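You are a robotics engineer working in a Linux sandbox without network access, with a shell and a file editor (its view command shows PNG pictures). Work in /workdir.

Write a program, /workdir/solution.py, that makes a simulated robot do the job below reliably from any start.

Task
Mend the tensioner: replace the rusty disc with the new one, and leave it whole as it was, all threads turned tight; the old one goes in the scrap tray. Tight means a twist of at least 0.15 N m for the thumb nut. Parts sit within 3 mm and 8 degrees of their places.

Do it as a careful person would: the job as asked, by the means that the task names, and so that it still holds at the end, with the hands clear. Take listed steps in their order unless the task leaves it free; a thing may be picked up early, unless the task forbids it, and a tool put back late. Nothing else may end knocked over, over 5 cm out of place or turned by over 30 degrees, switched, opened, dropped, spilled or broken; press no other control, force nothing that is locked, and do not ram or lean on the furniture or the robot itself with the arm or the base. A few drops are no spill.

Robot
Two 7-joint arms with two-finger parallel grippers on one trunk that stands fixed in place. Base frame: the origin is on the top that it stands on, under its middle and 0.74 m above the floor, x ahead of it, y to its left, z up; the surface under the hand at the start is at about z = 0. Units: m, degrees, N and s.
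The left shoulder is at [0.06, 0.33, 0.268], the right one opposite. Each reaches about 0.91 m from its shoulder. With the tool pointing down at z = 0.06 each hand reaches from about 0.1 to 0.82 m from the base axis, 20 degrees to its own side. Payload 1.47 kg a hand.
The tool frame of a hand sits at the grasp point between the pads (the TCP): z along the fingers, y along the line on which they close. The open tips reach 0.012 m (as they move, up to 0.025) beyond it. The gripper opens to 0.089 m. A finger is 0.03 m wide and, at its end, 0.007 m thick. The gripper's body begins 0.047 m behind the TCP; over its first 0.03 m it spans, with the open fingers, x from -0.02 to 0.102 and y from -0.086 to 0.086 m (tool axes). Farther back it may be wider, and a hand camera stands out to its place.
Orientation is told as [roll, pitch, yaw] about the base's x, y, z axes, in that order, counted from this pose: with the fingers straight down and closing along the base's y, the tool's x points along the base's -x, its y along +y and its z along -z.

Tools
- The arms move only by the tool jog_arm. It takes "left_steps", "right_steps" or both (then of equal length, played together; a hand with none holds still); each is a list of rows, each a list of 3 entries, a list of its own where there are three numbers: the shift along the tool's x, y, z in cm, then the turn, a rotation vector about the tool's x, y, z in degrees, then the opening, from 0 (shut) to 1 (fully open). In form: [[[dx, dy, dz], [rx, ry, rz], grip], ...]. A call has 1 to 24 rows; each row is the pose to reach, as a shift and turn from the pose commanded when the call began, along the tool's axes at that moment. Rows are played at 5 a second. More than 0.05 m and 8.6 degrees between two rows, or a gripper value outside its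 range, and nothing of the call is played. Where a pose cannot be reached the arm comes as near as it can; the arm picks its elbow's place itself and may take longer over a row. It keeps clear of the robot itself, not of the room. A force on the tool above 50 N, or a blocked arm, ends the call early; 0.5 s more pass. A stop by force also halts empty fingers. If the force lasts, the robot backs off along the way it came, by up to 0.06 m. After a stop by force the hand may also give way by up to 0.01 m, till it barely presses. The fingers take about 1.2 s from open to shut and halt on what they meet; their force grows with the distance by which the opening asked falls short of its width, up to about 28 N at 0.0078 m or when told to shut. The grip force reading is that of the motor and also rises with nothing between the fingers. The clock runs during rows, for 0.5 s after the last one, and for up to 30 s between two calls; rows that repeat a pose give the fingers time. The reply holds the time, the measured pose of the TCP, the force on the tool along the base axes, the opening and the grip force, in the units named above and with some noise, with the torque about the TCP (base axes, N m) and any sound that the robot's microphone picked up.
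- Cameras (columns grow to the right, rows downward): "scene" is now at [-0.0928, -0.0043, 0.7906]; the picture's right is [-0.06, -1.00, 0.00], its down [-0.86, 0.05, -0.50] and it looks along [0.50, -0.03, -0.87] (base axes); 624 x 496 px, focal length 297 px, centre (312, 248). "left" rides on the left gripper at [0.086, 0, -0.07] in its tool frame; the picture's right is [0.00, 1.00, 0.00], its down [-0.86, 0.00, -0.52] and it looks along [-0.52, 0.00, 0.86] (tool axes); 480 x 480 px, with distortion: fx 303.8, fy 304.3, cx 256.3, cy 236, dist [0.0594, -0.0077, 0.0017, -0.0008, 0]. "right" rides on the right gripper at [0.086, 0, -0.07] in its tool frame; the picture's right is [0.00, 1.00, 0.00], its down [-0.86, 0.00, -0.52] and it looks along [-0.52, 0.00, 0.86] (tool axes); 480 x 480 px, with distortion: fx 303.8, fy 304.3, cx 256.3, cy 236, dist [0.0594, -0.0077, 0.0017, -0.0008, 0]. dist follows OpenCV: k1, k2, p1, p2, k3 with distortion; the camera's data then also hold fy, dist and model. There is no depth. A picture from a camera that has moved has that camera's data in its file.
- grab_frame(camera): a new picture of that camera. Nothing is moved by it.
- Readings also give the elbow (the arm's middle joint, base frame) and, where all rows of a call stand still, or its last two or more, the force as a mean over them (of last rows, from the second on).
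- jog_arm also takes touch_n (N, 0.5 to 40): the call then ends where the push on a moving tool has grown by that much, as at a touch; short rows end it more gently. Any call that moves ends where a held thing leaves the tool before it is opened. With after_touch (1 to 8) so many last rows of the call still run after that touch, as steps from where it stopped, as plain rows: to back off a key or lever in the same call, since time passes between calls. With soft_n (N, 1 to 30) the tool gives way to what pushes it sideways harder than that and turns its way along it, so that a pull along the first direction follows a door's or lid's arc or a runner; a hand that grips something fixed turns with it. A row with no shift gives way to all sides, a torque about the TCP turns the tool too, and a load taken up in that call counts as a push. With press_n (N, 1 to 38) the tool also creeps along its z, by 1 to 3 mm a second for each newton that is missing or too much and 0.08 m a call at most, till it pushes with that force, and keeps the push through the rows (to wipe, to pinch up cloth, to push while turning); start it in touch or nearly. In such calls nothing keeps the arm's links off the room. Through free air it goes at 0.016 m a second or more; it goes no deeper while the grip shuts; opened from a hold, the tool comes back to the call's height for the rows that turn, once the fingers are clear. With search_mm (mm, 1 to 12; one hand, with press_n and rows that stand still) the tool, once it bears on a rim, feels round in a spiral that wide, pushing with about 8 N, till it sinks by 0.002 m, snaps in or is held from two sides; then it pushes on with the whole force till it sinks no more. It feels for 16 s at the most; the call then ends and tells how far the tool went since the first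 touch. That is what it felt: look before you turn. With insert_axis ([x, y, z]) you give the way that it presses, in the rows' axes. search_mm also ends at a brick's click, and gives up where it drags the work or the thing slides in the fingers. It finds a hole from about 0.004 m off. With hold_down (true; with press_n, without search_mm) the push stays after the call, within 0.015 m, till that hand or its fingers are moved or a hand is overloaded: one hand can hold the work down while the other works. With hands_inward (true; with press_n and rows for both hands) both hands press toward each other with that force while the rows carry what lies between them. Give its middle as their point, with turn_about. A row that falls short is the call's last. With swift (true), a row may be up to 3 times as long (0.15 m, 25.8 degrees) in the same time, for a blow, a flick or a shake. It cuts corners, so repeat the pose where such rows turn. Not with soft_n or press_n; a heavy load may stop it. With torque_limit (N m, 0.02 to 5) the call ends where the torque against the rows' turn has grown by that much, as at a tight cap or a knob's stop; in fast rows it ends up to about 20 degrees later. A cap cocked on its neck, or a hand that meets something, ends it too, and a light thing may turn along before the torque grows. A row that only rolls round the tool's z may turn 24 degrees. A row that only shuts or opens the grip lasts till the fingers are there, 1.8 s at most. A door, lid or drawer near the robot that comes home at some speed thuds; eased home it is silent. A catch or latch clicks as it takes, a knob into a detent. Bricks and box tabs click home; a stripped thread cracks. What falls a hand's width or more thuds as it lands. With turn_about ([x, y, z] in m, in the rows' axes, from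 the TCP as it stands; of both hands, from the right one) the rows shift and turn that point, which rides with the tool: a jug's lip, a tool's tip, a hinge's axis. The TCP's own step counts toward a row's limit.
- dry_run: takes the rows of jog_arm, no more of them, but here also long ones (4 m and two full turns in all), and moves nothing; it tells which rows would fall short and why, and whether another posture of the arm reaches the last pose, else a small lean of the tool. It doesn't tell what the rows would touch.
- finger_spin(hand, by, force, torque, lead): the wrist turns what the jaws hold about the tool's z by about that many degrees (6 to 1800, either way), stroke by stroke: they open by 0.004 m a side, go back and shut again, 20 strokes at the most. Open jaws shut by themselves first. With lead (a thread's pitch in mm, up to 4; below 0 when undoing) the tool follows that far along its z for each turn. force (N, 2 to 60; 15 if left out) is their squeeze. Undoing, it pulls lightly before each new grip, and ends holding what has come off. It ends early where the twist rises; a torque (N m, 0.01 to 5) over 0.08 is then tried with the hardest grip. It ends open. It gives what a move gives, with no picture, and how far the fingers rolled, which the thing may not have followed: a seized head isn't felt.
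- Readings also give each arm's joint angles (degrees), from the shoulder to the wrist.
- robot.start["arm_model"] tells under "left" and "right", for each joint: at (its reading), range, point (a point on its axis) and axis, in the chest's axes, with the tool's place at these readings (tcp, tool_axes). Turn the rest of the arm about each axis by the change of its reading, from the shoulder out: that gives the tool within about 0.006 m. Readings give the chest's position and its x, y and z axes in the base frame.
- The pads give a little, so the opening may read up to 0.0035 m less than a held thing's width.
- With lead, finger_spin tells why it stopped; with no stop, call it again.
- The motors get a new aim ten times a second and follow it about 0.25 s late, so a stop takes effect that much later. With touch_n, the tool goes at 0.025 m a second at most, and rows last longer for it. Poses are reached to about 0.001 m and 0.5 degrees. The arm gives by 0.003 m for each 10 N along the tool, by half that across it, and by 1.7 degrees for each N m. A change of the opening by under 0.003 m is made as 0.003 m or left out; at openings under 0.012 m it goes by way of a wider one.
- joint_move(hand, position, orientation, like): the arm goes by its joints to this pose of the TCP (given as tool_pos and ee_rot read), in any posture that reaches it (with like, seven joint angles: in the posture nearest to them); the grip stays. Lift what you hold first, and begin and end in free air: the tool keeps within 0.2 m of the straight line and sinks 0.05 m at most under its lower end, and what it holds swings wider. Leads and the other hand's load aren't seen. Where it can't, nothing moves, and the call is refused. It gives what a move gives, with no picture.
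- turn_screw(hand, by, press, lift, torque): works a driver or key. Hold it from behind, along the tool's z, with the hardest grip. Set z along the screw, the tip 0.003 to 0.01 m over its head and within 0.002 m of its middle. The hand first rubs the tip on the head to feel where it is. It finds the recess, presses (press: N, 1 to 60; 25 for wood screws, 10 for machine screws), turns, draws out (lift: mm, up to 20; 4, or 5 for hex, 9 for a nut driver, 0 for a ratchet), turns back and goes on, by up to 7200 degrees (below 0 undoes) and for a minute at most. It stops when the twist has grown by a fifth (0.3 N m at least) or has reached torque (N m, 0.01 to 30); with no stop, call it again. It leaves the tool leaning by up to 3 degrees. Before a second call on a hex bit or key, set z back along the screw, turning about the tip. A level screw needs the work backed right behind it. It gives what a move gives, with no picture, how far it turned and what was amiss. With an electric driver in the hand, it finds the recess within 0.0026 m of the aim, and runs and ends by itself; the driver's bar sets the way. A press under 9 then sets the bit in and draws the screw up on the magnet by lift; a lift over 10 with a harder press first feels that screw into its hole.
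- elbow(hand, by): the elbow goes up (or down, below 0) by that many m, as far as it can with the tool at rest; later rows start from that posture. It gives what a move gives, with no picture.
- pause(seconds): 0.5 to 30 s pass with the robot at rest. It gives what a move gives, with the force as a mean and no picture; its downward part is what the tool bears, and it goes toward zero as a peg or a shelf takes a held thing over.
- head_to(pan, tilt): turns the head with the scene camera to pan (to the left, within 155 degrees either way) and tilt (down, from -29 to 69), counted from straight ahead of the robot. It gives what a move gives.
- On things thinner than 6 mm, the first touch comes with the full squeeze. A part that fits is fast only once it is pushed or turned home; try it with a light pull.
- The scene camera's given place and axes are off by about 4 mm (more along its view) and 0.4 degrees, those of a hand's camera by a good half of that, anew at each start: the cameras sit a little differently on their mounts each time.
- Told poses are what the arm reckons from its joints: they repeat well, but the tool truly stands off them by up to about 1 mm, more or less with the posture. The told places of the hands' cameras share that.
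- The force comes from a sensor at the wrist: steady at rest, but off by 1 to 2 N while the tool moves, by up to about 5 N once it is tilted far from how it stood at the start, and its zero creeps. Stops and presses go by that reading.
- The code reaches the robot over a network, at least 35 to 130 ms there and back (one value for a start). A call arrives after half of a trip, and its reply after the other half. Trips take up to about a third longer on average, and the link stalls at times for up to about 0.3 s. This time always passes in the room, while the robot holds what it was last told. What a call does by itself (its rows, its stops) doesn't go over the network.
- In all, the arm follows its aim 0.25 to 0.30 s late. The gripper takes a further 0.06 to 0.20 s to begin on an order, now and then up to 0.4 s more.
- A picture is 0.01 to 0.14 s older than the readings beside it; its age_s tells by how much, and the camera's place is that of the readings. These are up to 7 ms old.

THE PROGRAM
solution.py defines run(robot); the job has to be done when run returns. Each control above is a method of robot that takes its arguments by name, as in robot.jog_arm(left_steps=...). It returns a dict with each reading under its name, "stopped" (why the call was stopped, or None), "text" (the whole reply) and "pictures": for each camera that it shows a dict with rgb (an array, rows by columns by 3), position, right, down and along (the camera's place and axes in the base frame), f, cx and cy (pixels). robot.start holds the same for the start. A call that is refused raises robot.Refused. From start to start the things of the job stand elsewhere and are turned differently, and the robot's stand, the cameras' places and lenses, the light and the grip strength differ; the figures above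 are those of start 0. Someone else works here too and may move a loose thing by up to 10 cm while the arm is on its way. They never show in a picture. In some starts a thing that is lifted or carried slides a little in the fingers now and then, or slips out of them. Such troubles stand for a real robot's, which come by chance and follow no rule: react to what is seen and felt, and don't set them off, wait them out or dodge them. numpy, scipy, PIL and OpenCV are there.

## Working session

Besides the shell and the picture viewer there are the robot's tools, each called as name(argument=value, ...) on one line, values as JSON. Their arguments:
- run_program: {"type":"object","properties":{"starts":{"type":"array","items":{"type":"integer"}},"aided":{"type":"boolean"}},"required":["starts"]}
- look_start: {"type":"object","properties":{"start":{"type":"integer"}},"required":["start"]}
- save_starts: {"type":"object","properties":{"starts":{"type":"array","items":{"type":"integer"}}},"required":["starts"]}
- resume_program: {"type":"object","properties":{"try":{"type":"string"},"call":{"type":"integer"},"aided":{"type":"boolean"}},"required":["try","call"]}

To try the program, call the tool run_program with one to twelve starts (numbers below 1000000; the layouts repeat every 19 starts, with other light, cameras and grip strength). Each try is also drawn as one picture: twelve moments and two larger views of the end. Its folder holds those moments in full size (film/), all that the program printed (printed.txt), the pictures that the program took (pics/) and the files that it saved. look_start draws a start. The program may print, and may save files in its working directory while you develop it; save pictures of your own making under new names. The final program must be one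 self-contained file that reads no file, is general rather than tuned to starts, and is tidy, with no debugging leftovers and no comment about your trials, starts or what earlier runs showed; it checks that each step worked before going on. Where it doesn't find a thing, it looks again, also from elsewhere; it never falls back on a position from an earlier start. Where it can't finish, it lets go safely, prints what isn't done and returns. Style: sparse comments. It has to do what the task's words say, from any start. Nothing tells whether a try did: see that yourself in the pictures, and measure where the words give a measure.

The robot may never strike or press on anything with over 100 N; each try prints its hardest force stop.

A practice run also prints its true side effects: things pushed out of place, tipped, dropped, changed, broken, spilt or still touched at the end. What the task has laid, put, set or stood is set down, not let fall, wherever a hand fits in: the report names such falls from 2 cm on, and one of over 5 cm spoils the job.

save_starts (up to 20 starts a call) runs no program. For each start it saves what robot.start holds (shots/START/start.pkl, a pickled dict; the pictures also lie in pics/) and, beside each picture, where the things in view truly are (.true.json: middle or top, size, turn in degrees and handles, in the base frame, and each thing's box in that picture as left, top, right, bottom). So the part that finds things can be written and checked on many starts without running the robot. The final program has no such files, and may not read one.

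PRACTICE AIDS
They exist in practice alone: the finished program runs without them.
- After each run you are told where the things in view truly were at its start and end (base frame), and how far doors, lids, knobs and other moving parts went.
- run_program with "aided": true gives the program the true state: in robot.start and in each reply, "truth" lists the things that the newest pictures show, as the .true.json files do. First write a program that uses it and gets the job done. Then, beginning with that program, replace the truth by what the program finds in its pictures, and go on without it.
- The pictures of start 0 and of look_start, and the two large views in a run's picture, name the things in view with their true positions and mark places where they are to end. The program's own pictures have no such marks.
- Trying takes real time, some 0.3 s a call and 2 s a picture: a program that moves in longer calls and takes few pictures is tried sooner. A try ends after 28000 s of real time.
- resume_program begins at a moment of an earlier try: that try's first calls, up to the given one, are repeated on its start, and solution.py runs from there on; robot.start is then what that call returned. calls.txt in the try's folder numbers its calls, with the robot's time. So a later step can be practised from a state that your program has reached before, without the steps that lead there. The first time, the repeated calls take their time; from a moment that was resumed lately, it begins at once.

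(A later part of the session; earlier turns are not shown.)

```bash
cd /workdir && ls dev src && cat src/f_job.py
```

```text
dev:
base0.py
build.sh
cal.py
e1.py
e2.py
e3.py
e4.py
e5.py
ends.py
fallback_solution.py
fk.py
geo.py
h.py
ik.py
last.sh
mont.py
ov.py
pic.py
sub.py
tr.sh
v1.py
v2.py
v3.py
v4.py
v5.py
v6.py
v7.py
wrap.py
x_drop.py
x_lean.py
x_slip.py

src:
a_vision.py
b_models.py
c_arm.py
d_table.py
e_holds.py
f_job.py
WORK_YAW = 20.0
HOVER = 0.135
TIGHT = 0.24
LOOKOUTS = [(0.34, 0.02), (0.23, 0.05), (0.30, -0.14), (0.30, 0.20)]


class Job:
    def __init__(self, robot):
        self.robot = robot
        self.arm = Arm(robot, 'left')
        self.table = Table()
        self.mount, self.white = np.zeros(6), None
        self.overview, self.dial = None, None
        self.held, self.grasp = None, np.zeros(3)  # the held part's foot in the tool frame
        self.last_seen, self.failed, self.lost = {}, [], []
        self.scrapped = self.tight = self.askew = self.upright = False

    @property
    def post(self):
        return self.table.block.xy

    # Looking

    def look(self):
        pic = self.robot.grab_frame(camera='left')['pictures']['left']
        if self.white is None:
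            pixels = pic['rgb'][:260].reshape(-1, 3) + 4.0
            self.white = np.median(pixels / pixels.mean(1, keepdims=True), 0)
        return Shot(pic, self.mount, self.white, float(self.arm.read('finger_gap')))

    def look_from(self, xy):
        self.travel(at(xy, 0.30), max(0.0, self.arm.bearing(xy) + 15))
        return self.look()

    def survey(self):
        """Find the block, the holder and the tray from above, and chart the table."""
        table = self.table
        shots = [self.look_from(xy) for xy in LOOKOUTS]
        top = CUP if table.stack[-1] is SPRING else table.stack[-1]
        for slab in (table.block, table.holder, table.tray):
            found = []
            for shot in shots:
                for score, place, yaw in slab.candidates(shot, table.MIDDLE, 0.28, 3 if slab is table.block else 1):
                    if slab is table.block:
                        place, match = top.locate(shot, at(place, top.seat), 0.012)
                        score = min(score, match + 0.25)
                    found.append((score, place[:2], yaw))
            score, place, yaw = max(found, key=lambda f: f[0])
            if score < 0.55 and slab.xy is None:
                raise Trouble(f'the {slab.name} is not to be seen')
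            if score >= 0.55 and (slab.xy is None or np.linalg.norm(place - slab.xy) > 4 * MM):
                slab.place(place, yaw)
        table.chart(shots)
        self.overview = self.overview or shots
        return shots

    def calibrate(self):
        """Measure the camera's mount and the post's place from views of the nut all round."""
        low, shots, marks = self.arm.bearing(self.post), [], []
        top = NUT.seat + NUT.height
        for z, yaw in ((0.19, WORK_YAW), (0.19, low + 240), (0.125, low + 290), (0.125, low + 180), (0.125, WORK_YAW)):
            if shots:
                self.arm.turn_to(yaw)
            self.travel(at(self.post, z), yaw)
            shot = self.look()
            foot, match = NUT.locate(shot, at(self.post, NUT.seat), 0.014)
            if match < 0.3:
                raise Trouble('the nut is not where it was seen')
            hole = fit(lambda x: [(shot, *arcs([(x[2], 0, 0, 180)], at(x, top), UP, shot.eye))],
                       [*foot[:2], 3.25], [MM, MM, 0.15])
            shots.append(shot)
            marks.append(shot.project(at(hole, top)))

        def misfit(x):
            for shot in shots:
                shot.mount(x[:6])
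            off = [(shot.project(at(x[6:], top)) - mark) / 0.3 for shot, mark in zip(shots, marks)]
            return np.concatenate(off + [x[:3] / 0.003, x[3:6] / 0.005])

        result = least_squares(misfit, np.r_[np.zeros(6), self.post], x_scale=MM)
        if np.abs(result.fun[:-6]).max() > 4:
            raise Trouble('the views of the nut disagree')
        self.mount, self.table.block.xy = result.x[:6], result.x[6:]
        for shot in self.overview:
            shot.mount(self.mount)

    def over_post(self, yaw=WORK_YAW):
        """Bring the hand over the post, wherever the block now stands, and look at it."""
        for _ in range(4):
            self.travel(at(self.post, HOVER), self.arm.within_turn(yaw, self.post))
            shot = self.look()
            xy, match = find_post(shot, self.post, 0.008)
            shift = np.linalg.norm(xy - self.post)
            if match < 0.62:
                self.survey()
            elif shift > 2 * MM:
                self.table.block.xy = xy
            else:
                self.table.block.xy = xy if shift > MM else (self.post + xy) / 2
                return shot
        raise Trouble('the post is not to be seen')

    def on_post(self, part):
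        """The height of a part's foot on the post, or None if it is not there, and the picture."""
        for yaw in (WORK_YAW, WORK_YAW + 70):
            shot = self.over_post(yaw)
            feet = np.array([at(self.post + (dx, dy), z) for z in np.arange(part.seat - 2 * MM, POST_TOP + MM, 0.4 * MM)
                             for dx in (-0.4 * MM, 0, 0.4 * MM) for dy in (-0.6 * MM, 0, 0.6 * MM)])
            if part is SPRING:
                return (part.seat if spring_in_cup(shot, at(self.post, CUP.seat)) else None), shot
            scores = part.score(shot, feet)
            if scores.max() > 0.42:
                return feet[np.argmax(scores), 2], shot
        return None, shot

    def check_post(self, part):
        """Enter a part in the stack if it is seen on the post."""
        z, shot = self.on_post(part)
        if z is not None:
            self.table.stack.append(part)
            self.askew = z > part.seat + 4 * MM
            if part is CUP and spring_in_cup(shot, at(self.post, z)):
                self.table.stack.append(SPRING)
                self.table.loose.pop(SPRING, None)

    def examine(self, part, xy):
        """Look at a place from four sides; returns whether the part lies there."""
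        shots, table = [], self.table
        for yaw in self.arm.bearing(xy) + np.array([35, 125, 215, 305]):
            stand = xy[:2] + 0.02 * attitude(yaw)[:2, 0]
            for z in np.maximum((0.06, 0.12, 0.2), self.headroom(stand, yaw)):
                if self.can_stand(at(stand, z), yaw):
                    self.travel(at(stand, z), yaw, floor=0.03)
                    shots.append(self.look())
                    break
        for other in () if len(shots) < 2 else (part, SPRING) if part is CUP else (part,):
            match, middle, axis = other.pose(shots, xy, table.floor)
            if match < 0.52:
                break
            if other is not part and np.linalg.norm(np.cross(table.loose[CUP][1], middle - table.loose[CUP][0])) < 5 * MM:
                break
            table.loose[other] = (middle, axis)
        return part in table.loose

    def seek(self, part):
        """Find out where and how a part lies, first near where it was last seen."""
        table = self.table
        near = table.loose.pop(part)[0] if part in table.loose else self.last_seen.get(part, self.post)
        self.arm.fingers(OPEN)
        if not self.examine(part, near):
            places = table.suspects(part, near, list(zip(self.overview, self.survey())))
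            places = [table.holder.xy] * (part is NEW) + places
            if not any(self.examine(part, xy) for xy in places):
                self.last_seen[part] = near
                self.lost.append(part)
                raise Trouble(f'the {part.name} is not to be found')
        self.last_seen[part] = table.loose[part][0]

    def refind(self, part, shot, half):
        """Check on a part that stands upright."""
        middle = self.table.loose.pop(part)[0]
        foot, match = part.locate(shot, middle - UP * part.height / 2, half)
        self.last_seen[part] = middle
        if match > 0.5:
            self.table.loose[part] = (foot + UP * part.height / 2, UP)
        return match > 0.5

    def in_hand(self, shot):
        """Where the held part's foot seems to be in the tool frame, taken at its known depth."""
        pos, rot = self.arm.measured()
        foot, match = self.held.locate(shot, pos + rot @ self.grasp, 6 * MM, -rot[:, 2], self.held.held)
        return rot.T @ (foot - pos), match

    # Moving

    def headroom(self, xy, yaw, lean=0.0):
        """The lowest safe height of the TCP over a place."""
        if self.table.wall is None:
            return 0.25
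        points = hand_points(float(self.arm.read('finger_gap')))
        if self.held:
            points = np.vstack([points, self.grasp,
                                arcs([(self.held.radius / MM, 0, 0, 180)], self.grasp, -UP, np.ones(3))[0]])
        return 0.008 - self.table.room(at(xy, 0) + points @ attitude(yaw, lean).T, 0.012, [self.held])

    def travel(self, pos, yaw, lean=0.0, floor=0.11):
        """Go to pos, keeping the fingertips above floor on the way and the hand over what stands there."""
        arm = self.arm
        start, end = np.r_[arm.pos, arm.yaw, arm.lean], np.r_[pos, yaw, lean]
        if np.linalg.norm(pos[:2] - arm.pos[:2]) < 4 * MM and np.abs(end - start)[3:].max() < 3:
            if np.linalg.norm(pos - arm.pos) > 0.3 * MM:
                arm.move(pos, yaw, lean)
            return
        states = np.linspace(start, end, len(arm.line(pos, yaw, lean, step=0.015 if self.held else 0.03)) + 1)
        # A part is carried no higher than it has to be.
        need = np.maximum(0 * states[:, 2] + states[:, 2].min() if self.held else states[:, 2], floor + 0.025)
        need[[0, -1]] = np.maximum(need[[0, -1]], states[[0, -1], 2])
        need = np.maximum(need, [self.headroom(s[:2], *s[3:]) for s in states])
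        need = np.maximum(need, np.maximum(np.r_[need[1:], 0], np.r_[0, need[:-1]]) - 0.006)
        states[:, 2] = np.minimum(np.maximum.accumulate(need), np.maximum.accumulate(need[::-1])[::-1])
        path, last = [], arm.pos
        for state in [*states, end]:
            n = max(int(np.ceil(np.linalg.norm(state[:3] - last) / (0.02 if self.held else 0.04))), 1)
            path += [(last + (state[:3] - last) * (i + 1) / n, attitude(*state[3:])) for i in range(n)]
            last = state[:3]
        arm.follow(path)

    def lean_over(self, pos, yaw, lean):
        """Stand at a lean just over pos, coming upright from above."""
        self.travel(at(pos, max(self.headroom(pos, yaw), pos[2] + 0.04)), yaw, floor=0.04)
        self.travel(pos + 0.04 * UP, yaw, lean, floor=0.04)

    def straighten(self):
        arm = self.arm
        self.travel(at(arm.pos, max(self.headroom(arm.pos, arm.yaw), arm.pos[2], 0.07)), arm.yaw, floor=0.04)

    def best_yaw(self, part, pos, gap):
        """The hand's turn, nearest the usual one, that leaves it room at pos, and by what margin."""
        low = self.arm.bearing(pos)
        yaws = sorted((y for y in WORK_YAW + np.arange(-90, 340, 10) if low + 20 < y < low + 335),
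                      key=lambda y: abs(y - WORK_YAW) + 1000 * self.tried(part, y, 0))
        for margin in (0.012, 0.007, 0.003):
            rooms = self.table.room(np.array([pos + hand_points(gap) @ attitude(y).T for y in yaws]), margin, [part])
            if rooms.max() > -MM:
                return yaws[np.argmax(rooms > -MM)], margin
        return yaws[np.argmax(rooms)], 0.0

    def tried(self, part, yaw, lean):
        return sum(p is part and abs(y - yaw) < 35 and abs(a - lean) < 15 for p, y, a in self.failed)

    def can_stand(self, pos, yaw, lean=0.0):
        """Whether the arm takes this pose with the elbow up and the wrist clear of the leaflet."""
        joints = self.arm.joints_for(pos, yaw, lean)
        return (joints is not None and self.table.room(self.arm.forward(joints[:4])[0][None], 0.07) > 0.05
                and self.arm.reaches(pos, yaw, lean))

    # Taking and leaving parts

    def close_on(self, part, target, width):
        """Lower the open fingers round a part till the TCP is at target, and grip."""
        arm = self.arm
        self.failed.append((part, arm.yaw, arm.lean))
        if arm.feel(target, step=4 * MM):
            if arm.pos[2] > target[2] + 2 * MM:
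                raise Trouble(f'the fingers met something beside the {part.name}')
            arm.move(at(target, arm.pos[2] + 0.7 * MM))
        arm.grip(width)
        self.failed.pop()

    def take(self, part, foot, tips):
        """Grip an upright part from above, with the fingertips at a height."""
        self.close_on(part, at(foot, tips + reach(2 * part.radius)), 2 * part.radius)
        pos, rot = self.arm.measured()
        self.held, self.grasp, self.upright = part, rot.T @ (foot - pos) * (1, 0, 1), True

    def release(self):
        arm = self.arm
        arm.fingers(float(arm.read('finger_gap')) + 0.012)
        self.held = None

    def unscrew(self, foot):
        arm = self.arm
        start = arm.bearing(self.post) + 40
        arm.turn_to(start)
        self.take(NUT, foot, foot[2] + NUT.tips)
        risen = foot[2] - NUT.seat
        for _ in range(18):
            if arm.roll(-270, -0.75 * PITCH):
                raise Trouble('the nut would not turn')
            risen += 0.75 * PITCH
            here = at(self.post, arm.pos[2])
            if risen > 4.5 * MM:
                if not arm.feel(here + 4 * MM * UP, force=4, step=2 * MM):
                    arm.move(at(self.post, HOVER))
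                    arm.turn_to(WORK_YAW)
                    return
                arm.move(here)
            arm.fingers(2 * NUT.radius + 0.008)
            arm.turn_to(start)
            arm.grip(2 * NUT.radius)
        raise Trouble('the nut does not come off')

    def take_off(self, part):
        arm, stack = self.arm, self.table.stack
        arm.fingers(2 * part.radius + 0.014)
        z, shot = self.on_post(part)
        self.last_seen[part] = self.post
        if z is not None:
            foot = at(self.post, z if z > part.seat + 2.5 * MM else part.seat)
            if part is RING and self.dial is None:
                self.dial = dial(shot, part.locate(shot, foot, 1.5 * MM)[0])
            if part is NUT:
                self.tight = False
                self.unscrew(foot)
            else:
                self.take(part, foot, max(foot[2] + part.tips, OLD.seat))
                if arm.feel(at(self.post, max(POST_TOP, z) + 0.008), force=6, step=5 * MM, point=self.grasp):
                    raise Trouble(f'the {part.name} does not lift')
        del stack[stack.index(part):]
        self.askew = False
        if z is None:
            raise Trouble(f'the {part.name} is not on the post')

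    def lower(self, end):
        """Lower the TCP towards end till what it holds meets the table."""
        arm = self.arm
        touched = arm.feel(end + 7 * MM * UP, step=5 * MM) or arm.feel(end - 5 * MM * UP, step=1.2 * MM)
        if not touched and not arm.feel(end - 0.02 * UP, step=1.2 * MM):
            raise Trouble('the table is not where it should be')

    def set_down(self, spot):
        arm, part = self.arm, self.held
        self.lower(spot - arm.rot @ self.grasp)
        self.release()
        self.last_seen[part] = spot
        arm.move(at(arm.pos, spot[2] + 0.06))
        if self.upright:
            self.table.loose[part] = (spot + UP * part.height / 2, UP)
        return self.upright and self.refind(part, self.look(), 0.012)

    def park(self):
        part, table, taken = self.held, self.table, []
        hand = hand_points(2 * part.radius + 0.014) @ attitude(WORK_YAW).T + UP * (part.tips + reach(2 * part.radius))
        for spot in table.spots(0.046, self.arm.shoulder):
            if table.room(spot + hand, 0.012) > -MM and all(np.linalg.norm(spot - other) > 0.04 for other in taken):
                self.travel(at(spot, 0.05) - attitude(WORK_YAW) @ self.grasp, WORK_YAW, floor=0.035)
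                if bare_table(self.look(), grid(spot, 0.016, 0.004, 0)).mean() > 0.6:
                    return self.set_down(spot)
                taken.append(spot)
        raise Trouble('there is no bare place on the table')

    def find_tray(self):
        tray = self.table.tray
        for _ in range(4):
            self.travel(at(tray.xy, HOVER), WORK_YAW, floor=0.035)
            shot = self.look()
            match, xy, yaw = tray.candidates(shot, tray.xy, 0.02)[0]
            if match > 0.6 and np.linalg.norm(xy - tray.xy) < 0.01:
                tray.place(xy, yaw)
                return shot
            self.survey()
        raise Trouble('the tray is not to be seen')

    def scrap(self):
        self.find_tray()
        spot = at(self.table.tray.xy, 4 * MM)
        pos = spot + UP * self.grasp[2]
        self.travel(pos + 0.025 * UP, self.best_yaw(OLD, pos, 0.044)[0], floor=0.035)
        self.scrapped = self.set_down(spot)

    def turning_place(self, part, hold):
        """A bare place and a turn of the hand at which it can set a part down leaning."""
        points = hand_points(hold.width + 0.012)
        for margin in (0.025, 0.01):
            for spot in self.table.spots(0.07, self.arm.shoulder)[::2]:
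                for turn in (90, 270, 60, 120, 240, 300, 30, 330, 150, 210):
                    yaw = self.arm.bearing(spot) + turn
                    rot = attitude(yaw, hold.end_lean)
                    pos = at(spot - rot @ hold.local, hold.low)
                    if (self.table.room(pos + points @ rot.T, margin) > -MM and not self.tried(part, yaw, hold.end_lean)
                            and spot[0] > 0.2 and self.can_stand(pos, yaw, hold.end_lean)):
                        return spot, pos, yaw
        raise Trouble(f'there is no room to turn the {part.name}')

    def rehandle(self, part):
        """Take a part as it lies and set it down in a free place, upright or nearer so."""
        arm, table = self.arm, self.table
        options = sorted(holds(table, part, arm), key=lambda h: h.cost + 0.8 * self.tried(part, h.yaw, h.lean))
        hold = next((h for h in options[:150] if self.can_stand(h.pos, h.yaw, h.lean)), None)
        if hold is None:
            self.lost.append(part)
            raise Trouble(f'the {part.name} lies where the hand cannot take it')
        arm.fingers(hold.width + 0.012)
        self.lean_over(hold.pos, hold.yaw, hold.lean)
        self.close_on(part, hold.pos, hold.width)
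        del table.loose[part]
        self.held, self.grasp, self.upright = part, hold.local + UP * part.radius, False
        arm.move(arm.pos + 0.03 * UP, step=0.008)
        self.straighten()
        spot, pos, yaw = self.turning_place(part, hold)
        self.failed.append((part, yaw, hold.end_lean))
        self.lean_over(pos, yaw, hold.end_lean)
        self.lower(pos)
        self.failed.pop()
        self.release()
        self.last_seen[part] = spot
        arm.move(arm.pos + 0.04 * UP)
        self.straighten()

    def approach(self, part):
        """Stand over a part if it is upright with room round it; returns its foot, the tips' height and a picture."""
        table, gap = self.table, 2 * part.radius + 0.014
        while part in table.loose and table.loose[part][1][2] > 0.995:
            foot = table.loose[part][0] - UP * part.height / 2
            tips = max(foot[2] + part.tips, table.floor(foot) + 0.6 * MM)
            yaw, margin = self.best_yaw(part, at(foot, tips + reach(gap)), gap)
            if not margin:
                break
            self.arm.fingers(gap)
            self.travel(at(foot, max(foot[2] + part.height, 0.026) + 0.032), yaw)
            shot = self.look()
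            if self.refind(part, shot, 0.015) and np.linalg.norm((table.loose[part][0] - foot)[:2]) < 3 * MM:
                return at(table.loose[part][0], foot[2]), tips, shot
        return None

    def pick_up(self, part):
        """Returns the hand's turn at which to fit the part, or None if it had to be stood up first."""
        arm, table = self.arm, self.table
        ready = self.approach(part)
        if not ready:
            self.seek(part)
            ready = self.approach(part)
        if not ready:
            if part not in table.loose:
                self.seek(part)
            self.rehandle(part)
            return None
        foot, tips, shot = ready
        yaw = arm.yaw + dial_turn(dial(shot, foot), self.dial) if part is RING else WORK_YAW
        arm.move(at(foot, arm.pos[2]))
        self.take(part, foot, tips)
        del table.loose[part]
        seen, match = self.in_hand(self.look())
        if match < 0.35:
            raise Trouble(f'the {part.name} sits badly in the fingers')
        self.grasp = seen
        arm.move(arm.pos + 0.02 * UP, step=0.008)
        return yaw

    def foot(self):
        pos, rot = self.arm.measured()
        return pos + rot @ self.grasp

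    def put_on(self, part, yaw):
        arm = self.arm
        self.travel(at(self.post, HOVER), WORK_YAW, floor=0.035)
        seen, _ = self.in_hand(self.over_post())
        # A part that has slid down the fingers seems shifted along the tool's x.
        slide = seen[0] - self.grasp[0]
        self.grasp = seen if slide < 0.8 * MM else self.grasp + slide * UP
        arm.turn_to(arm.bearing(self.post) + 310 if part is NUT else arm.within_turn(yaw, self.post))
        arm.move(at(self.post, POST_TOP + 3 * MM), point=self.grasp, step=0.01)
        end = POST_TOP - 8 * MM if part is NUT else part.seat - 2 * MM
        way = arm.line(at(self.post, POST_TOP - 4 * MM), step=1.6 * MM, point=self.grasp)
        way += [(way[-1][0] - UP * d, arm.rot) for d in np.linspace(0, POST_TOP - 4 * MM - end, 13)[1:]]
        arm.play(way, touch_n=2.0)
        limit = POST_TOP - 1.5 * MM if part is NUT else part.seat + 6 * MM
        if self.foot()[2] > limit:
            arm.press(6, search_mm=3)
        if self.foot()[2] > POST_TOP - 1.5 * MM or part is NUT and not self.start_thread():
            arm.move(at(arm.pos, HOVER), step=0.01)
            raise Trouble(f'the {part.name} does not go on the post')
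        self.release()
        if part is NUT:
            self.table.stack.append(NUT)
            return self.run_down()
        arm.move(at(arm.pos, HOVER))
        self.last_seen[part] = self.post
        self.check_post(part)

    def start_thread(self):
        """Turn the nut on the post till a light pull no longer lifts it."""
        arm = self.arm
        start = arm.yaw
        for attempt in range(3):
            if attempt:
                arm.feel(arm.pos - 6 * MM * UP, step=1.5 * MM)
                arm.fingers(2 * NUT.radius + 0.008)
                arm.turn_to(start)
                arm.grip(2 * NUT.radius)
            arm.follow(arm.line(at(self.post, self.foot()[2] - 1.2 * PITCH), start - 270, point=self.grasp))
            here = arm.pos
            if arm.feel(here + 3 * MM * UP, force=3, step=1.5 * MM):
                arm.move(here)
                return True
        return False

    def run_down(self):
        """Screw the nut home, stroke by stroke; the open fingers are round it."""
        arm = self.arm
        start, z = arm.bearing(self.post) + 310, arm.pos[2]
        for _ in range(14):
            arm.turn_to(start)
            arm.move(at(self.post, z), start, 0)
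            idle = arm.read('torque')[2]
            arm.grip(2 * NUT.radius)
            stopped = arm.roll(270, 0.75 * PITCH, rate=12, torque_limit=0.09)
            self.tight = (stopped or arm.read('torque')[2] - idle > 0.07) and self.twist(idle) > TIGHT - 0.05
            z = max(z - (start - arm.yaw) / 360 * PITCH, NUT.seat + NUT.tips + reach(2 * NUT.radius) + MM)
            arm.fingers(2 * NUT.radius + 0.008)
            if self.tight:
                break
        arm.fingers(0.04)
        arm.move(at(arm.pos, HOVER))
        arm.turn_to(WORK_YAW)

    def twist(self, idle):
        """Turn the nut on by small steps till it is tight; returns the greatest twist felt."""
        arm, peak = self.arm, 0.0
        for i in range(12):
            if arm.yaw < arm.bearing(arm.pos) + 16:
                break
            arm.roll(4)
            torque = arm.read('torque')[2] - idle
            peak = max(peak, torque)
            if peak > TIGHT or torque < peak - 0.06 or (i > 2 and peak < 0.06):
                break
        return peak

    def check_nut(self):
        """Returns whether the nut is home and tight; if not, sees to it that it will be."""
        z, _ = self.on_post(NUT)
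        if z is None:
            self.table.stack.pop()
            self.last_seen[NUT] = self.post
        elif z > NUT.seat + 3 * MM:
            self.askew = True
        elif not self.tight:
            self.arm.fingers(2 * NUT.radius + 0.012)
            self.arm.feel(at(self.post, z + NUT.tips + reach(2 * NUT.radius) + MM))
            self.run_down()
        else:
            return True
        return False

    def check_scrap(self):
        """Returns whether the rusty disc lies in the tray."""
        shot = self.find_tray()
        self.table.loose[OLD] = (at(self.table.tray.xy, 4 * MM + OLD.height / 2), UP)
        self.scrapped = self.refind(OLD, shot, 0.025)
        return self.scrapped

    # The job

    def prepare(self):
        Arm(self.robot, 'right').swing([0, -30, 0, 112, 0, 98, -140])
        self.arm.swing(self.arm.joints_for(at(LOOKOUTS[0], 0.30), 0))
        self.survey()
        self.calibrate()
        self.table.loose[NEW] = (at(self.table.holder.xy, 0.016 + NEW.height / 2), UP)

    def step(self):
        """Do the next thing that is due; returns True when all is done."""
        fitted = self.table.stack[1:]
        if not self.mount.any():
            self.prepare()
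        elif abs(self.arm.read('joint angles')[2]) > 40:
            self.look_from(LOOKOUTS[0])
            self.arm.swing(self.arm.joints_for(self.arm.pos, self.arm.yaw))
        elif self.askew or fitted != MENDED[:len(fitted)]:
            part = CUP if fitted[-1] is SPRING else fitted[-1]
            self.take_off(part)
            self.scrap() if part is OLD else self.park()
        elif not self.scrapped and self.lost.count(OLD) < 2:
            if self.pick_up(OLD) is not None:
                self.scrap()
        elif len(fitted) < len(MENDED):
            yaw = self.pick_up(MENDED[len(fitted)])
            if yaw is not None:
                self.put_on(MENDED[len(fitted)], yaw)
        else:
            return self.check_nut() and (not self.scrapped or self.check_scrap())
        return False

    def regroup(self):
        """Leave what is held where it is safe, and bring the empty hand up."""
        arm, part, table = self.arm, self.held, self.table
        foot = self.foot()
        by_post = part is not None and np.linalg.norm(foot[:2] - self.post) < 0.02
        if part:
            self.last_seen[part] = foot
        if part is CUP:
            self.last_seen[SPRING] = foot
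        if part and arm.width and not (by_post and foot[2] < POST_TOP - MM):
            if foot[2] > table.floor(foot) + 0.02:
                self.straighten()
                return self.park()
            arm.feel(arm.pos - 0.03 * UP, step=2 * MM)
        arm.fingers(max(float(arm.read('finger_gap')), 2 * part.radius if part else 0) + 0.012)
        self.held = None
        arm.move(at(arm.pos, max(arm.pos[2] + 0.02, HOVER)))
        self.straighten()
        if by_post and part not in table.stack:
            self.check_post(part)
        if part and part not in table.stack and part not in table.loose:
            self.seek(part)

    def work(self):
        troubles, muddled = [], False
        for _ in range(40):
            try:
                if muddled:
                    self.regroup()
                muddled = False
                if self.step():
                    break
            except (Trouble, self.robot.Refused) as trouble:
                troubles, muddled = troubles + [str(trouble)], True
                if len(troubles) > 12 or any(self.lost.count(part) > 2 for part in MENDED):
                    break
        return troubles

    def withdraw(self):
        try:
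            if self.held or self.arm.width:
                self.regroup()
            if self.overview:
                self.travel(at(LOOKOUTS[0], 0.30), 0)
        except (Trouble, self.robot.Refused):
            if self.held:
                self.arm.feel(self.arm.pos - 0.3 * UP, step=4 * MM)
            self.release()
            self.arm.play(self.arm.line(self.arm.pos + 0.1 * UP))

    def undone(self):
        fitted = self.table.stack[1:]
        wrong = [] if self.scrapped else ['the rusty disc is not in the scrap tray']
        wrong += [f'the {part.name} is not fitted' for part in MENDED if part not in fitted]
        return wrong + ([] if self.tight else ['the thumb nut has not been tightened'])


def run(robot):
    job = Job(robot)
    troubles = job.work()
    job.withdraw()
    if job.undone():
        print('Not done:', '; '.join(job.undone()) + '.', *[f'Last trouble: {why}.' for why in troubles[-1:]])
```

```bash
cd /workdir && cat src/c_arm.py src/d_table.py src/e_holds.py
```

```text
OPEN = 0.0888
DOWN = np.diag([-1.0, 1.0, -1.0])


class Trouble(Exception):
    """A step failed in a way that another go may mend."""


def attitude(yaw, lean=0.0):
    """Tool axes; a positive lean tips the hand's body away from its camera side."""
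    return turned(yaw) @ Rot.from_euler('y', lean, degrees=True).as_matrix() @ DOWN


def reach(gap):
    """How far the fingertips stand beyond the TCP; they swing on links."""
    return np.sqrt(0.055 ** 2 - (gap / 2 - 0.0089) ** 2) - 0.030


def hand_points(gap):
    """Points on the hand's lower surfaces, in the tool frame."""
    tip = reach(gap)
    profile = [(gap / 2, tip), (gap / 2 + 0.007, tip), (gap / 2 + 0.013, tip - 0.012), (gap / 2 + 0.02, tip - 0.028),
               (gap / 2 + 0.03, tip - 0.04), (gap / 2 + 0.04, -0.035), (0.075, -0.047)]
    points = [(x, s * y, z) for y, z in profile for s in (-1, 1) for x in np.linspace(-0.015, 0.015, 5)]
    points += [(x, y, np.interp(x, (0.03, 0.06, 0.102), (-0.047, -0.055, -0.072)))
               for x in np.linspace(-0.02, 0.102, 12) for y in np.linspace(-0.045, 0.045, 9)]
    points += [(0.055 * np.cos(a), 0.055 * np.sin(a), z) for a in np.radians(range(0, 360, 15))
               for z in (-0.085, -0.13, -0.18)]
    return np.array(points)


class Arm:
    """One arm; pos, rot and gap are what it was last told."""

    def __init__(self, robot, side):
        self.robot, self.side, self.reply = robot, side, robot.start
        self.model = robot.start['arm_model'][side]
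        self.chest = np.array(robot.start['chest position'])
        self.shoulder = (self.chest + self.model['point'][0])[:2]
        self.pos, self.rot = self.measured()
        self.gap, self.width = OPEN, None

    def read(self, name):
        return np.array(self.reply[f'{self.side}_{name}'])

    def measured(self):
        return self.read('tool_pos'), Rot.from_euler('xyz', self.read('ee_rot'), degrees=True).as_matrix() @ DOWN

    def bearing(self, xy):
        """Direction from the shoulder; the wrist turns from about 5 to 355 degrees beyond it."""
        d = np.asarray(xy)[:2] - self.shoulder
        return np.degrees(np.arctan2(d[1], d[0]))

    @property
    def yaw(self):
        low = self.bearing(self.pos)
        return (np.degrees(np.arctan2(-self.rot[0, 1], self.rot[1, 1])) - low) % 360 + low

    @property
    def lean(self):
        return np.degrees(np.arctan2(self.rot[2, 0], -self.rot[2, 2]))

    def within_turn(self, yaw, xy):
        low = self.bearing(xy)
        return low + np.clip((yaw - low) % 360, 10, 348)

    def forward(self, joints):
        """The tool's place and axes or, from the first joints alone, the next joint's place."""
        rot, shift = np.eye(3), np.zeros(3)
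        for point, axis, zero, angle in zip(self.model['point'], self.model['axis'], self.model['at'], joints):
            turn = Rot.from_rotvec(unit(np.array(axis)) * np.radians(angle - zero)).as_matrix()
            rot, shift = rot @ turn, rot @ (point - turn @ point) + shift
        end = [*self.model['point'], self.model['tcp']][len(joints)]
        return rot @ end + shift + self.chest, rot @ np.array(self.model['tool_axes']).T

    def joints_for(self, pos, yaw, lean=0.0):
        """Joint angles with the elbow upright, or None where there are none."""
        def misfit(joints):
            p, r = self.forward(joints)
            return np.r_[(p - pos) * 10, Rot.from_matrix(r.T @ attitude(yaw, lean)).as_rotvec(), joints[2] * 0.001]

        limits, low = np.array(self.model['range']).T + [[6], [-6]], self.bearing(pos)
        seed = [-low, -15, 0, 130, 0, 60, np.clip(yaw - low - 179, -165, 165)]
        result = least_squares(misfit, seed, bounds=limits, max_nfev=40)
        return result.x if np.abs(result.fun).max() < 0.015 else None

    def swing(self, joints):
        pos, rot = self.forward(joints)
        angles = Rot.from_matrix(rot @ DOWN).as_euler('xyz', degrees=True)
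        self.reply = self.robot.joint_move(hand=self.side, position=pos.tolist(), orientation=angles.tolist(),
                                           like=[float(q) for q in joints])
        self.pos, self.rot = self.measured() if self.reply['stopped'] else (pos, rot)
        if self.reply['stopped']:
            raise Trouble(self.reply['stopped'])

    def send(self, rows, pos, rot, **options):
        """Play rows that end at pos and rot; returns why they stopped short, if they did."""
        self.reply = self.robot.jog_arm(**{f'{self.side}_steps': rows}, **options)
        stopped = self.reply['stopped']
        if stopped and "on the row's line" in self.reply['text']:
            way = unit(pos - self.pos)
            self.pos = self.pos + way * (way @ (self.measured()[0] - self.pos))
        else:
            self.pos, self.rot = self.measured() if stopped or 'press_n' in options else (pos, rot)
        if self.width and self.read('finger_gap') < self.width - 4 * MM:
            self.width = None
            raise Trouble('the part slipped from the fingers')
        return stopped

    def rows(self, way):
        return [[(self.rot.T @ (p - self.pos) * 100).tolist(),
                 Rot.from_matrix(self.rot.T @ r).as_rotvec(degrees=True).tolist(), self.gap / OPEN] for p, r in way]

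    def reaches(self, pos, yaw, lean):
        """Whether a dry run gets there, coming upright from above."""
        stops = [np.r_[self.pos, self.yaw, self.lean], np.r_[self.pos[:2], 0.16, self.yaw, 0],
                 np.r_[pos[:2], 0.16, yaw, 0], np.r_[pos + 0.04 * UP, yaw, lean], np.r_[pos, yaw, lean]]
        way = [(s[:3], attitude(*s[3:])) for a, b in zip(stops, stops[1:]) for s in np.linspace(a, b, 5)[1:]]
        return 'would fall short' not in self.robot.dry_run(**{f'{self.side}_steps': self.rows(way)})['text']

    def play(self, way, **options):
        for i in range(0, len(way), 20):
            stopped = self.send(self.rows(way[i:i + 20]), *way[i:i + 20][-1], **options)
            if stopped:
                return stopped
        return None

    def line(self, pos, yaw=None, lean=None, step=0.03, point=np.zeros(3)):
        """Poses that take a point of the tool frame straight to pos."""
        start = np.r_[self.pos + self.rot @ point, self.yaw, self.lean]
        change = np.r_[pos, start[3] if yaw is None else yaw, start[4] if lean is None else lean] - start
        n = int(max(np.linalg.norm(change[:3]) / step, np.linalg.norm(change[3:]) / 7)) + 1
        states = [start + change * (i + 1) / n for i in range(n)]
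        return [(s[:3] - attitude(*s[3:]) @ point, attitude(*s[3:])) for s in states]

    def move(self, *target, **how):
        self.follow(self.line(*target, **how))

    def follow(self, way):
        stopped = self.play(way + way[-1:])
        if stopped:
            raise Trouble(stopped)
        pos, rot = self.measured()
        if np.linalg.norm(pos - self.pos) > 5 * MM or Rot.from_matrix(rot.T @ self.rot).magnitude() > 0.1:
            self.pos, self.rot = pos, rot
            raise Trouble('the arm fell short')

    def feel(self, pos, force=2.0, step=3 * MM, point=np.zeros(3)):
        """Go to pos slowly; returns whether something was touched on the way."""
        return bool(self.play(self.line(pos, step=step, point=point), touch_n=force))

    def roll(self, angle, advance=0.0, rate=24, **options):
        """Turn about the tool's z, clockwise seen from behind, and follow along it."""
        n = int(np.ceil(abs(angle) / rate))
        rows = [[[0, 0, advance * 100 * (i + 1) / n], [0, 0, angle * (i + 1) / n], self.gap / OPEN] for i in range(n)]
        return self.send(rows, self.pos + self.rot[:, 2] * advance, self.rot @ turned(angle), **options)

    def turn_to(self, yaw):
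        if abs(yaw - self.yaw) > 0.5 and self.roll(self.yaw - yaw):
            raise Trouble(self.reply['stopped'])

    def press(self, force, **options):
        return self.send([[[0, 0, 0], [0, 0, 0], self.gap / OPEN]] * 4, self.pos, self.rot, press_n=force, **options)

    def fingers(self, gap):
        self.width, self.gap = None, min(gap, OPEN)
        self.play([(self.pos, self.rot)])

    def grip(self, width):
        self.fingers(max(width - 0.0105, 0.0))
        if abs(self.read('finger_gap') - width + 0.5 * MM) > 2.5 * MM:
            raise Trouble('the fingers did not close on the part')
        self.width = float(self.read('finger_gap'))
class Table:
    """What stands where, as far as it has been seen."""

    CELL, MIDDLE, HALF = 2 * MM, (0.33, 0.03), 0.36

    def __init__(self):
        self.block = Slab('tensioner block', 100, 80, 25, green)
        self.holder = Slab('disc holder', 70, 70, 8, blue)
        self.tray = Slab('scrap tray', 100, 80, 18, red)
        self.stack = [LOWER, OLD, CUP, SPRING, RING, NUT]
        self.loose = {}  # part: (middle, axis)
        self.cells = grid(self.MIDDLE, self.HALF, self.CELL, 0)
        self.shape = (int(round(np.sqrt(len(self.cells)))),) * 2
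        self.free = self.clear = self.wall = None

    def lookup(self, image, points):
        return sample(image, (np.asarray(points)[..., :2] - self.cells[0, :2]) / self.CELL)

    def distance(self, mask):
        return cv2.distanceTransform(mask.reshape(self.shape).astype(np.uint8), cv2.DIST_L2, 5) * self.CELL

    def chart(self, shots):
        """Map the bare table and, the first time, the things that are no part of the job."""
        seen = np.any([shot.sees(self.cells) for shot in shots], 0)
        bare = np.any([shot.sees(self.cells) & bare_table(shot, self.cells) for shot in shots], 0)
        _, labels, stats, _ = cv2.connectedComponentsWithStats((self.distance(bare) > 0.012).astype(np.uint8))
        wide = (labels > 0) & (stats[labels, cv2.CC_STAT_AREA] > 1000)
        bare = (self.distance(~wide) < 0.013).ravel()
        self.free = self.distance(bare)
        if self.clear is None:
            ours = np.any([slab.outside(self.cells) < 0.03 for slab in (self.block, self.holder, self.tray)], 0)
            other = seen & ~bare & ~ours
            self.clear = self.distance(~other)
            # The leaflet is the one wide thing beyond the block; it leans back.
            beyond = other & (self.cells[:, 0] > self.block.xy[0] + 0.05) & (np.abs(self.cells[:, 1] - 0.05) < 0.2)
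            rows = beyond.reshape(self.shape).sum(0)
            front = self.cells[np.argmax(rows > 60), 0] if rows.max() > 60 else np.inf
            self.wall = front

    def floor(self, points):
        """Height of the flat surface that a part would rest on."""
        inside = [slab.outside(points) < 0 for slab in (self.block, self.holder, self.tray)]
        return np.select(inside, [self.block.height, self.holder.height, 4 * MM], 0.0)

    def height(self, points, margin, skip=(), unknown=0.026):
        """An upper bound on the height of whatever stands within margin of the points."""
        xy = points[..., :2]
        other = self.lookup(self.clear, points) < margin + MM
        inside = np.abs(xy - self.MIDDLE).max(-1) < self.HALF - 0.01
        levels = [unknown * (other & inside), 1.7 * (xy[..., 0] + margin - self.wall).clip(0, 0.16)]
        levels += [slab.height * (slab.outside(xy) < margin) for slab in (self.block, self.holder)]
        edge = self.tray.outside(xy)
        levels.append(np.where(edge > -0.008 - margin, self.tray.height, 4 * MM) * (edge < margin))
        columns = [(self.block.xy, 3 * MM, POST_TOP), (self.holder.xy, 9 * MM, 0.016), (self.holder.xy, 2 * MM, 0.025)]
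        columns += [(self.block.xy, part.radius, part.seat + part.height) for part in self.stack if part not in skip]
        for part, (middle, axis) in self.loose.items():
            if part not in skip:
                columns.append((middle[:2], part.radius + 3 * MM * (abs(axis[2]) < 0.9),
                                middle[2] + part.depth(axis) + 0.014 * (part is CUP)))
        levels += [top * (np.linalg.norm(xy - place, axis=-1) < radius + margin) for place, radius, top in columns]
        return np.max(levels, 0)

    def room(self, points, *how):
        return (points[..., 2] - self.height(points, *how)).min(-1)

    def spots(self, space, shoulder):
        """Bare places, first those near the block with that much space round them."""
        cells = self.cells[::7]
        free = np.min([self.lookup(self.free, cells)]
                      + [slab.outside(cells) for slab in (self.block, self.holder, self.tray)]
                      + [np.linalg.norm((cells - middle)[:, :2], axis=1) - part.radius
                         for part, (middle, _) in self.loose.items()], 0)
        reachable = (cells[:, 0] > 0.17) & (np.linalg.norm(cells[:, :2] - shoulder, axis=1) > 0.22)
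        cost = np.linalg.norm(cells[:, :2] - self.block.xy, axis=1) + 6 * (space - free).clip(0)
        return [cells[i] for i in np.argsort(cost) if reachable[i] and free[i] > 0.024][:900:4]

    def suspects(self, part, near, pairs):
        """Places where pairs of pictures, from the start and from now, differ as the part would make them."""
        cells = self.cells + UP * (self.floor(self.cells) + 5 * MM)[:, None]
        known = [(at(self.block.xy, z), 0.021) for z in np.arange(0.05, 0.101, 0.01)] + [(at(self.holder.xy, 0.018), 0.018)]
        known += [(middle, other.radius + 4 * MM) for other, (middle, _) in self.loose.items() if other is not part]
        total, count = np.zeros(len(cells)), np.full(len(cells), 0.3)
        for before, now in pairs:
            old, new = (np.log(sample(cv2.GaussianBlur(s.rgb, (0, 0), 1.0), s.project(cells)) + 25) for s in (before, now))
            seen = before.sees(cells) & now.sees(cells)
            old = (old + np.median((new - old)[seen], 0)).reshape(*self.shape, 3).astype(np.float32)
            low, high = (f(old, np.ones((2, 2))).reshape(-1, 3) for f in (cv2.erode, cv2.dilate))
            change = np.maximum(np.maximum(low - new, new - high).max(1) - 0.03, 0)
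            rays = unit(cells - now.eye)
            for place, radius in known:
                seen &= np.linalg.norm(np.cross(rays, place - now.eye), axis=1) > radius
            total += seen * np.minimum(change, 0.25) * (0.3 + part.paint(*now.colour(cells)))
            count += seen
        image = (total / count).reshape(self.shape)
        blobs = (cv2.GaussianBlur(image, (0, 0), 3.5) - 0.7 * cv2.GaussianBlur(image, (0, 0), 9)).ravel()
        blobs /= 1 + (np.linalg.norm(cells[:, :2] - near[:2], axis=1) / 0.15) ** 2
        places = []
        while len(places) < 6 and blobs.max() > 0.001:
            places.append(cells[np.argmax(blobs), :2])
            blobs[np.linalg.norm(cells[:, :2] - places[-1], axis=1) < 0.025] = 0
        return places
Hold = namedtuple('Hold', 'cost pos yaw lean width local end_lean low')
LEANS = np.arange(-44, 67, 11)


def upset(part, tilt, end):
    """The cost of letting a part go at a tilt of end, by how it would come to rest."""
    end = abs((end + 180) % 360 - 180)
    if part.even and part is not RING or part is OLD:
        end = min(end, 180 - end)
    tipping = np.degrees(np.arctan2(2 * part.radius, part.height))
    if end <= tipping - 10:
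        return end / tipping
    return 1.5 + abs(end - 85) / 50 if end < 93 and abs(tilt) > 120 and not part.dome else np.inf


def holds(table, part, arm):
    """Ways to take a part as it lies and to set it down more upright, the best first.

    The hand takes it at one lean and leaves it at another. local is the part's middle in the tool frame,
    low the height of the TCP at which either the part or a fingertip then meets the table.
    """
    middle, axis = table.loose[part]
    azimuth = np.degrees(np.arctan2(axis[1], axis[0]))
    yaws = np.arange(0, 360, 20) if abs(axis[2]) > 0.98 else azimuth + np.array([0, 180])
    grips = [(yaw, 2 * part.radius) for yaw in yaws]
    if abs(axis[2]) < 0.3:
        grips += [(azimuth + turn, part.height) for turn in (90, 270)]
    offset, depth = (v.ravel() for v in np.meshgrid([0, -4, 4, -8, 8, -11, 11, -13, 13], [9, 6, 4, 2.5, 1.5, 0.5]))
    ground, found = max(middle[2] - part.depth(axis) - MM, 0), []
    for yaw, width in grips:
        yaw = arm.within_turn(yaw, middle)
        own = turned(-yaw) @ axis
        tilt = np.degrees(np.arctan2(own[0], own[2]))
        points = np.vstack([hand_points(width + 0.012), hand_points(width)[:20]])
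        local = np.stack([offset * MM, 0 * offset, reach(width) - depth * MM], -1)
        for lean in LEANS:
            rot = attitude(yaw, lean)
            pos = middle - local @ rot.T
            hand = pos[:, None] + points @ rot.T
            cramped = np.select([table.room(hand, *how) > 0.2 * MM for how in (
                (6 * MM, [part]), (2 * MM, [part]), (0.0, [part], ground), (-4 * MM, [part], ground))],
                [0, 0.3, 1.2, 3.0], np.inf) + np.where(hand[..., 2].min(1) > 0.2 * MM, 0, np.inf)
            bite = depth + part.height / MM / 2 * abs(axis @ rot[:, 2])
            cost = cramped + (8 - bite).clip(0) ** 2 / 30 + (np.abs(offset) - 6).clip(0) ** 2 / 60 + (lean / 110) ** 2
            for end_lean in LEANS:
                rest = upset(part, tilt, tilt + end_lean - lean) if width != part.height else np.inf
                rest = min(rest, 6.0) if end_lean == lean else rest
                end = attitude(0, end_lean)
                under = part.depth(end @ rot.T @ axis) - local @ end[2]
                low = np.maximum(under, -(points @ end[2]).min())
                total = cost + rest + (low - under) / 0.02 + (end_lean / 110) ** 2
                i = np.argmin(total)
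                if total[i] < np.inf:
                    found.append(Hold(total[i], pos[i], yaw, lean, width, local[i], end_lean, low[i]))
    return sorted(found, key=lambda hold: hold.cost)
```

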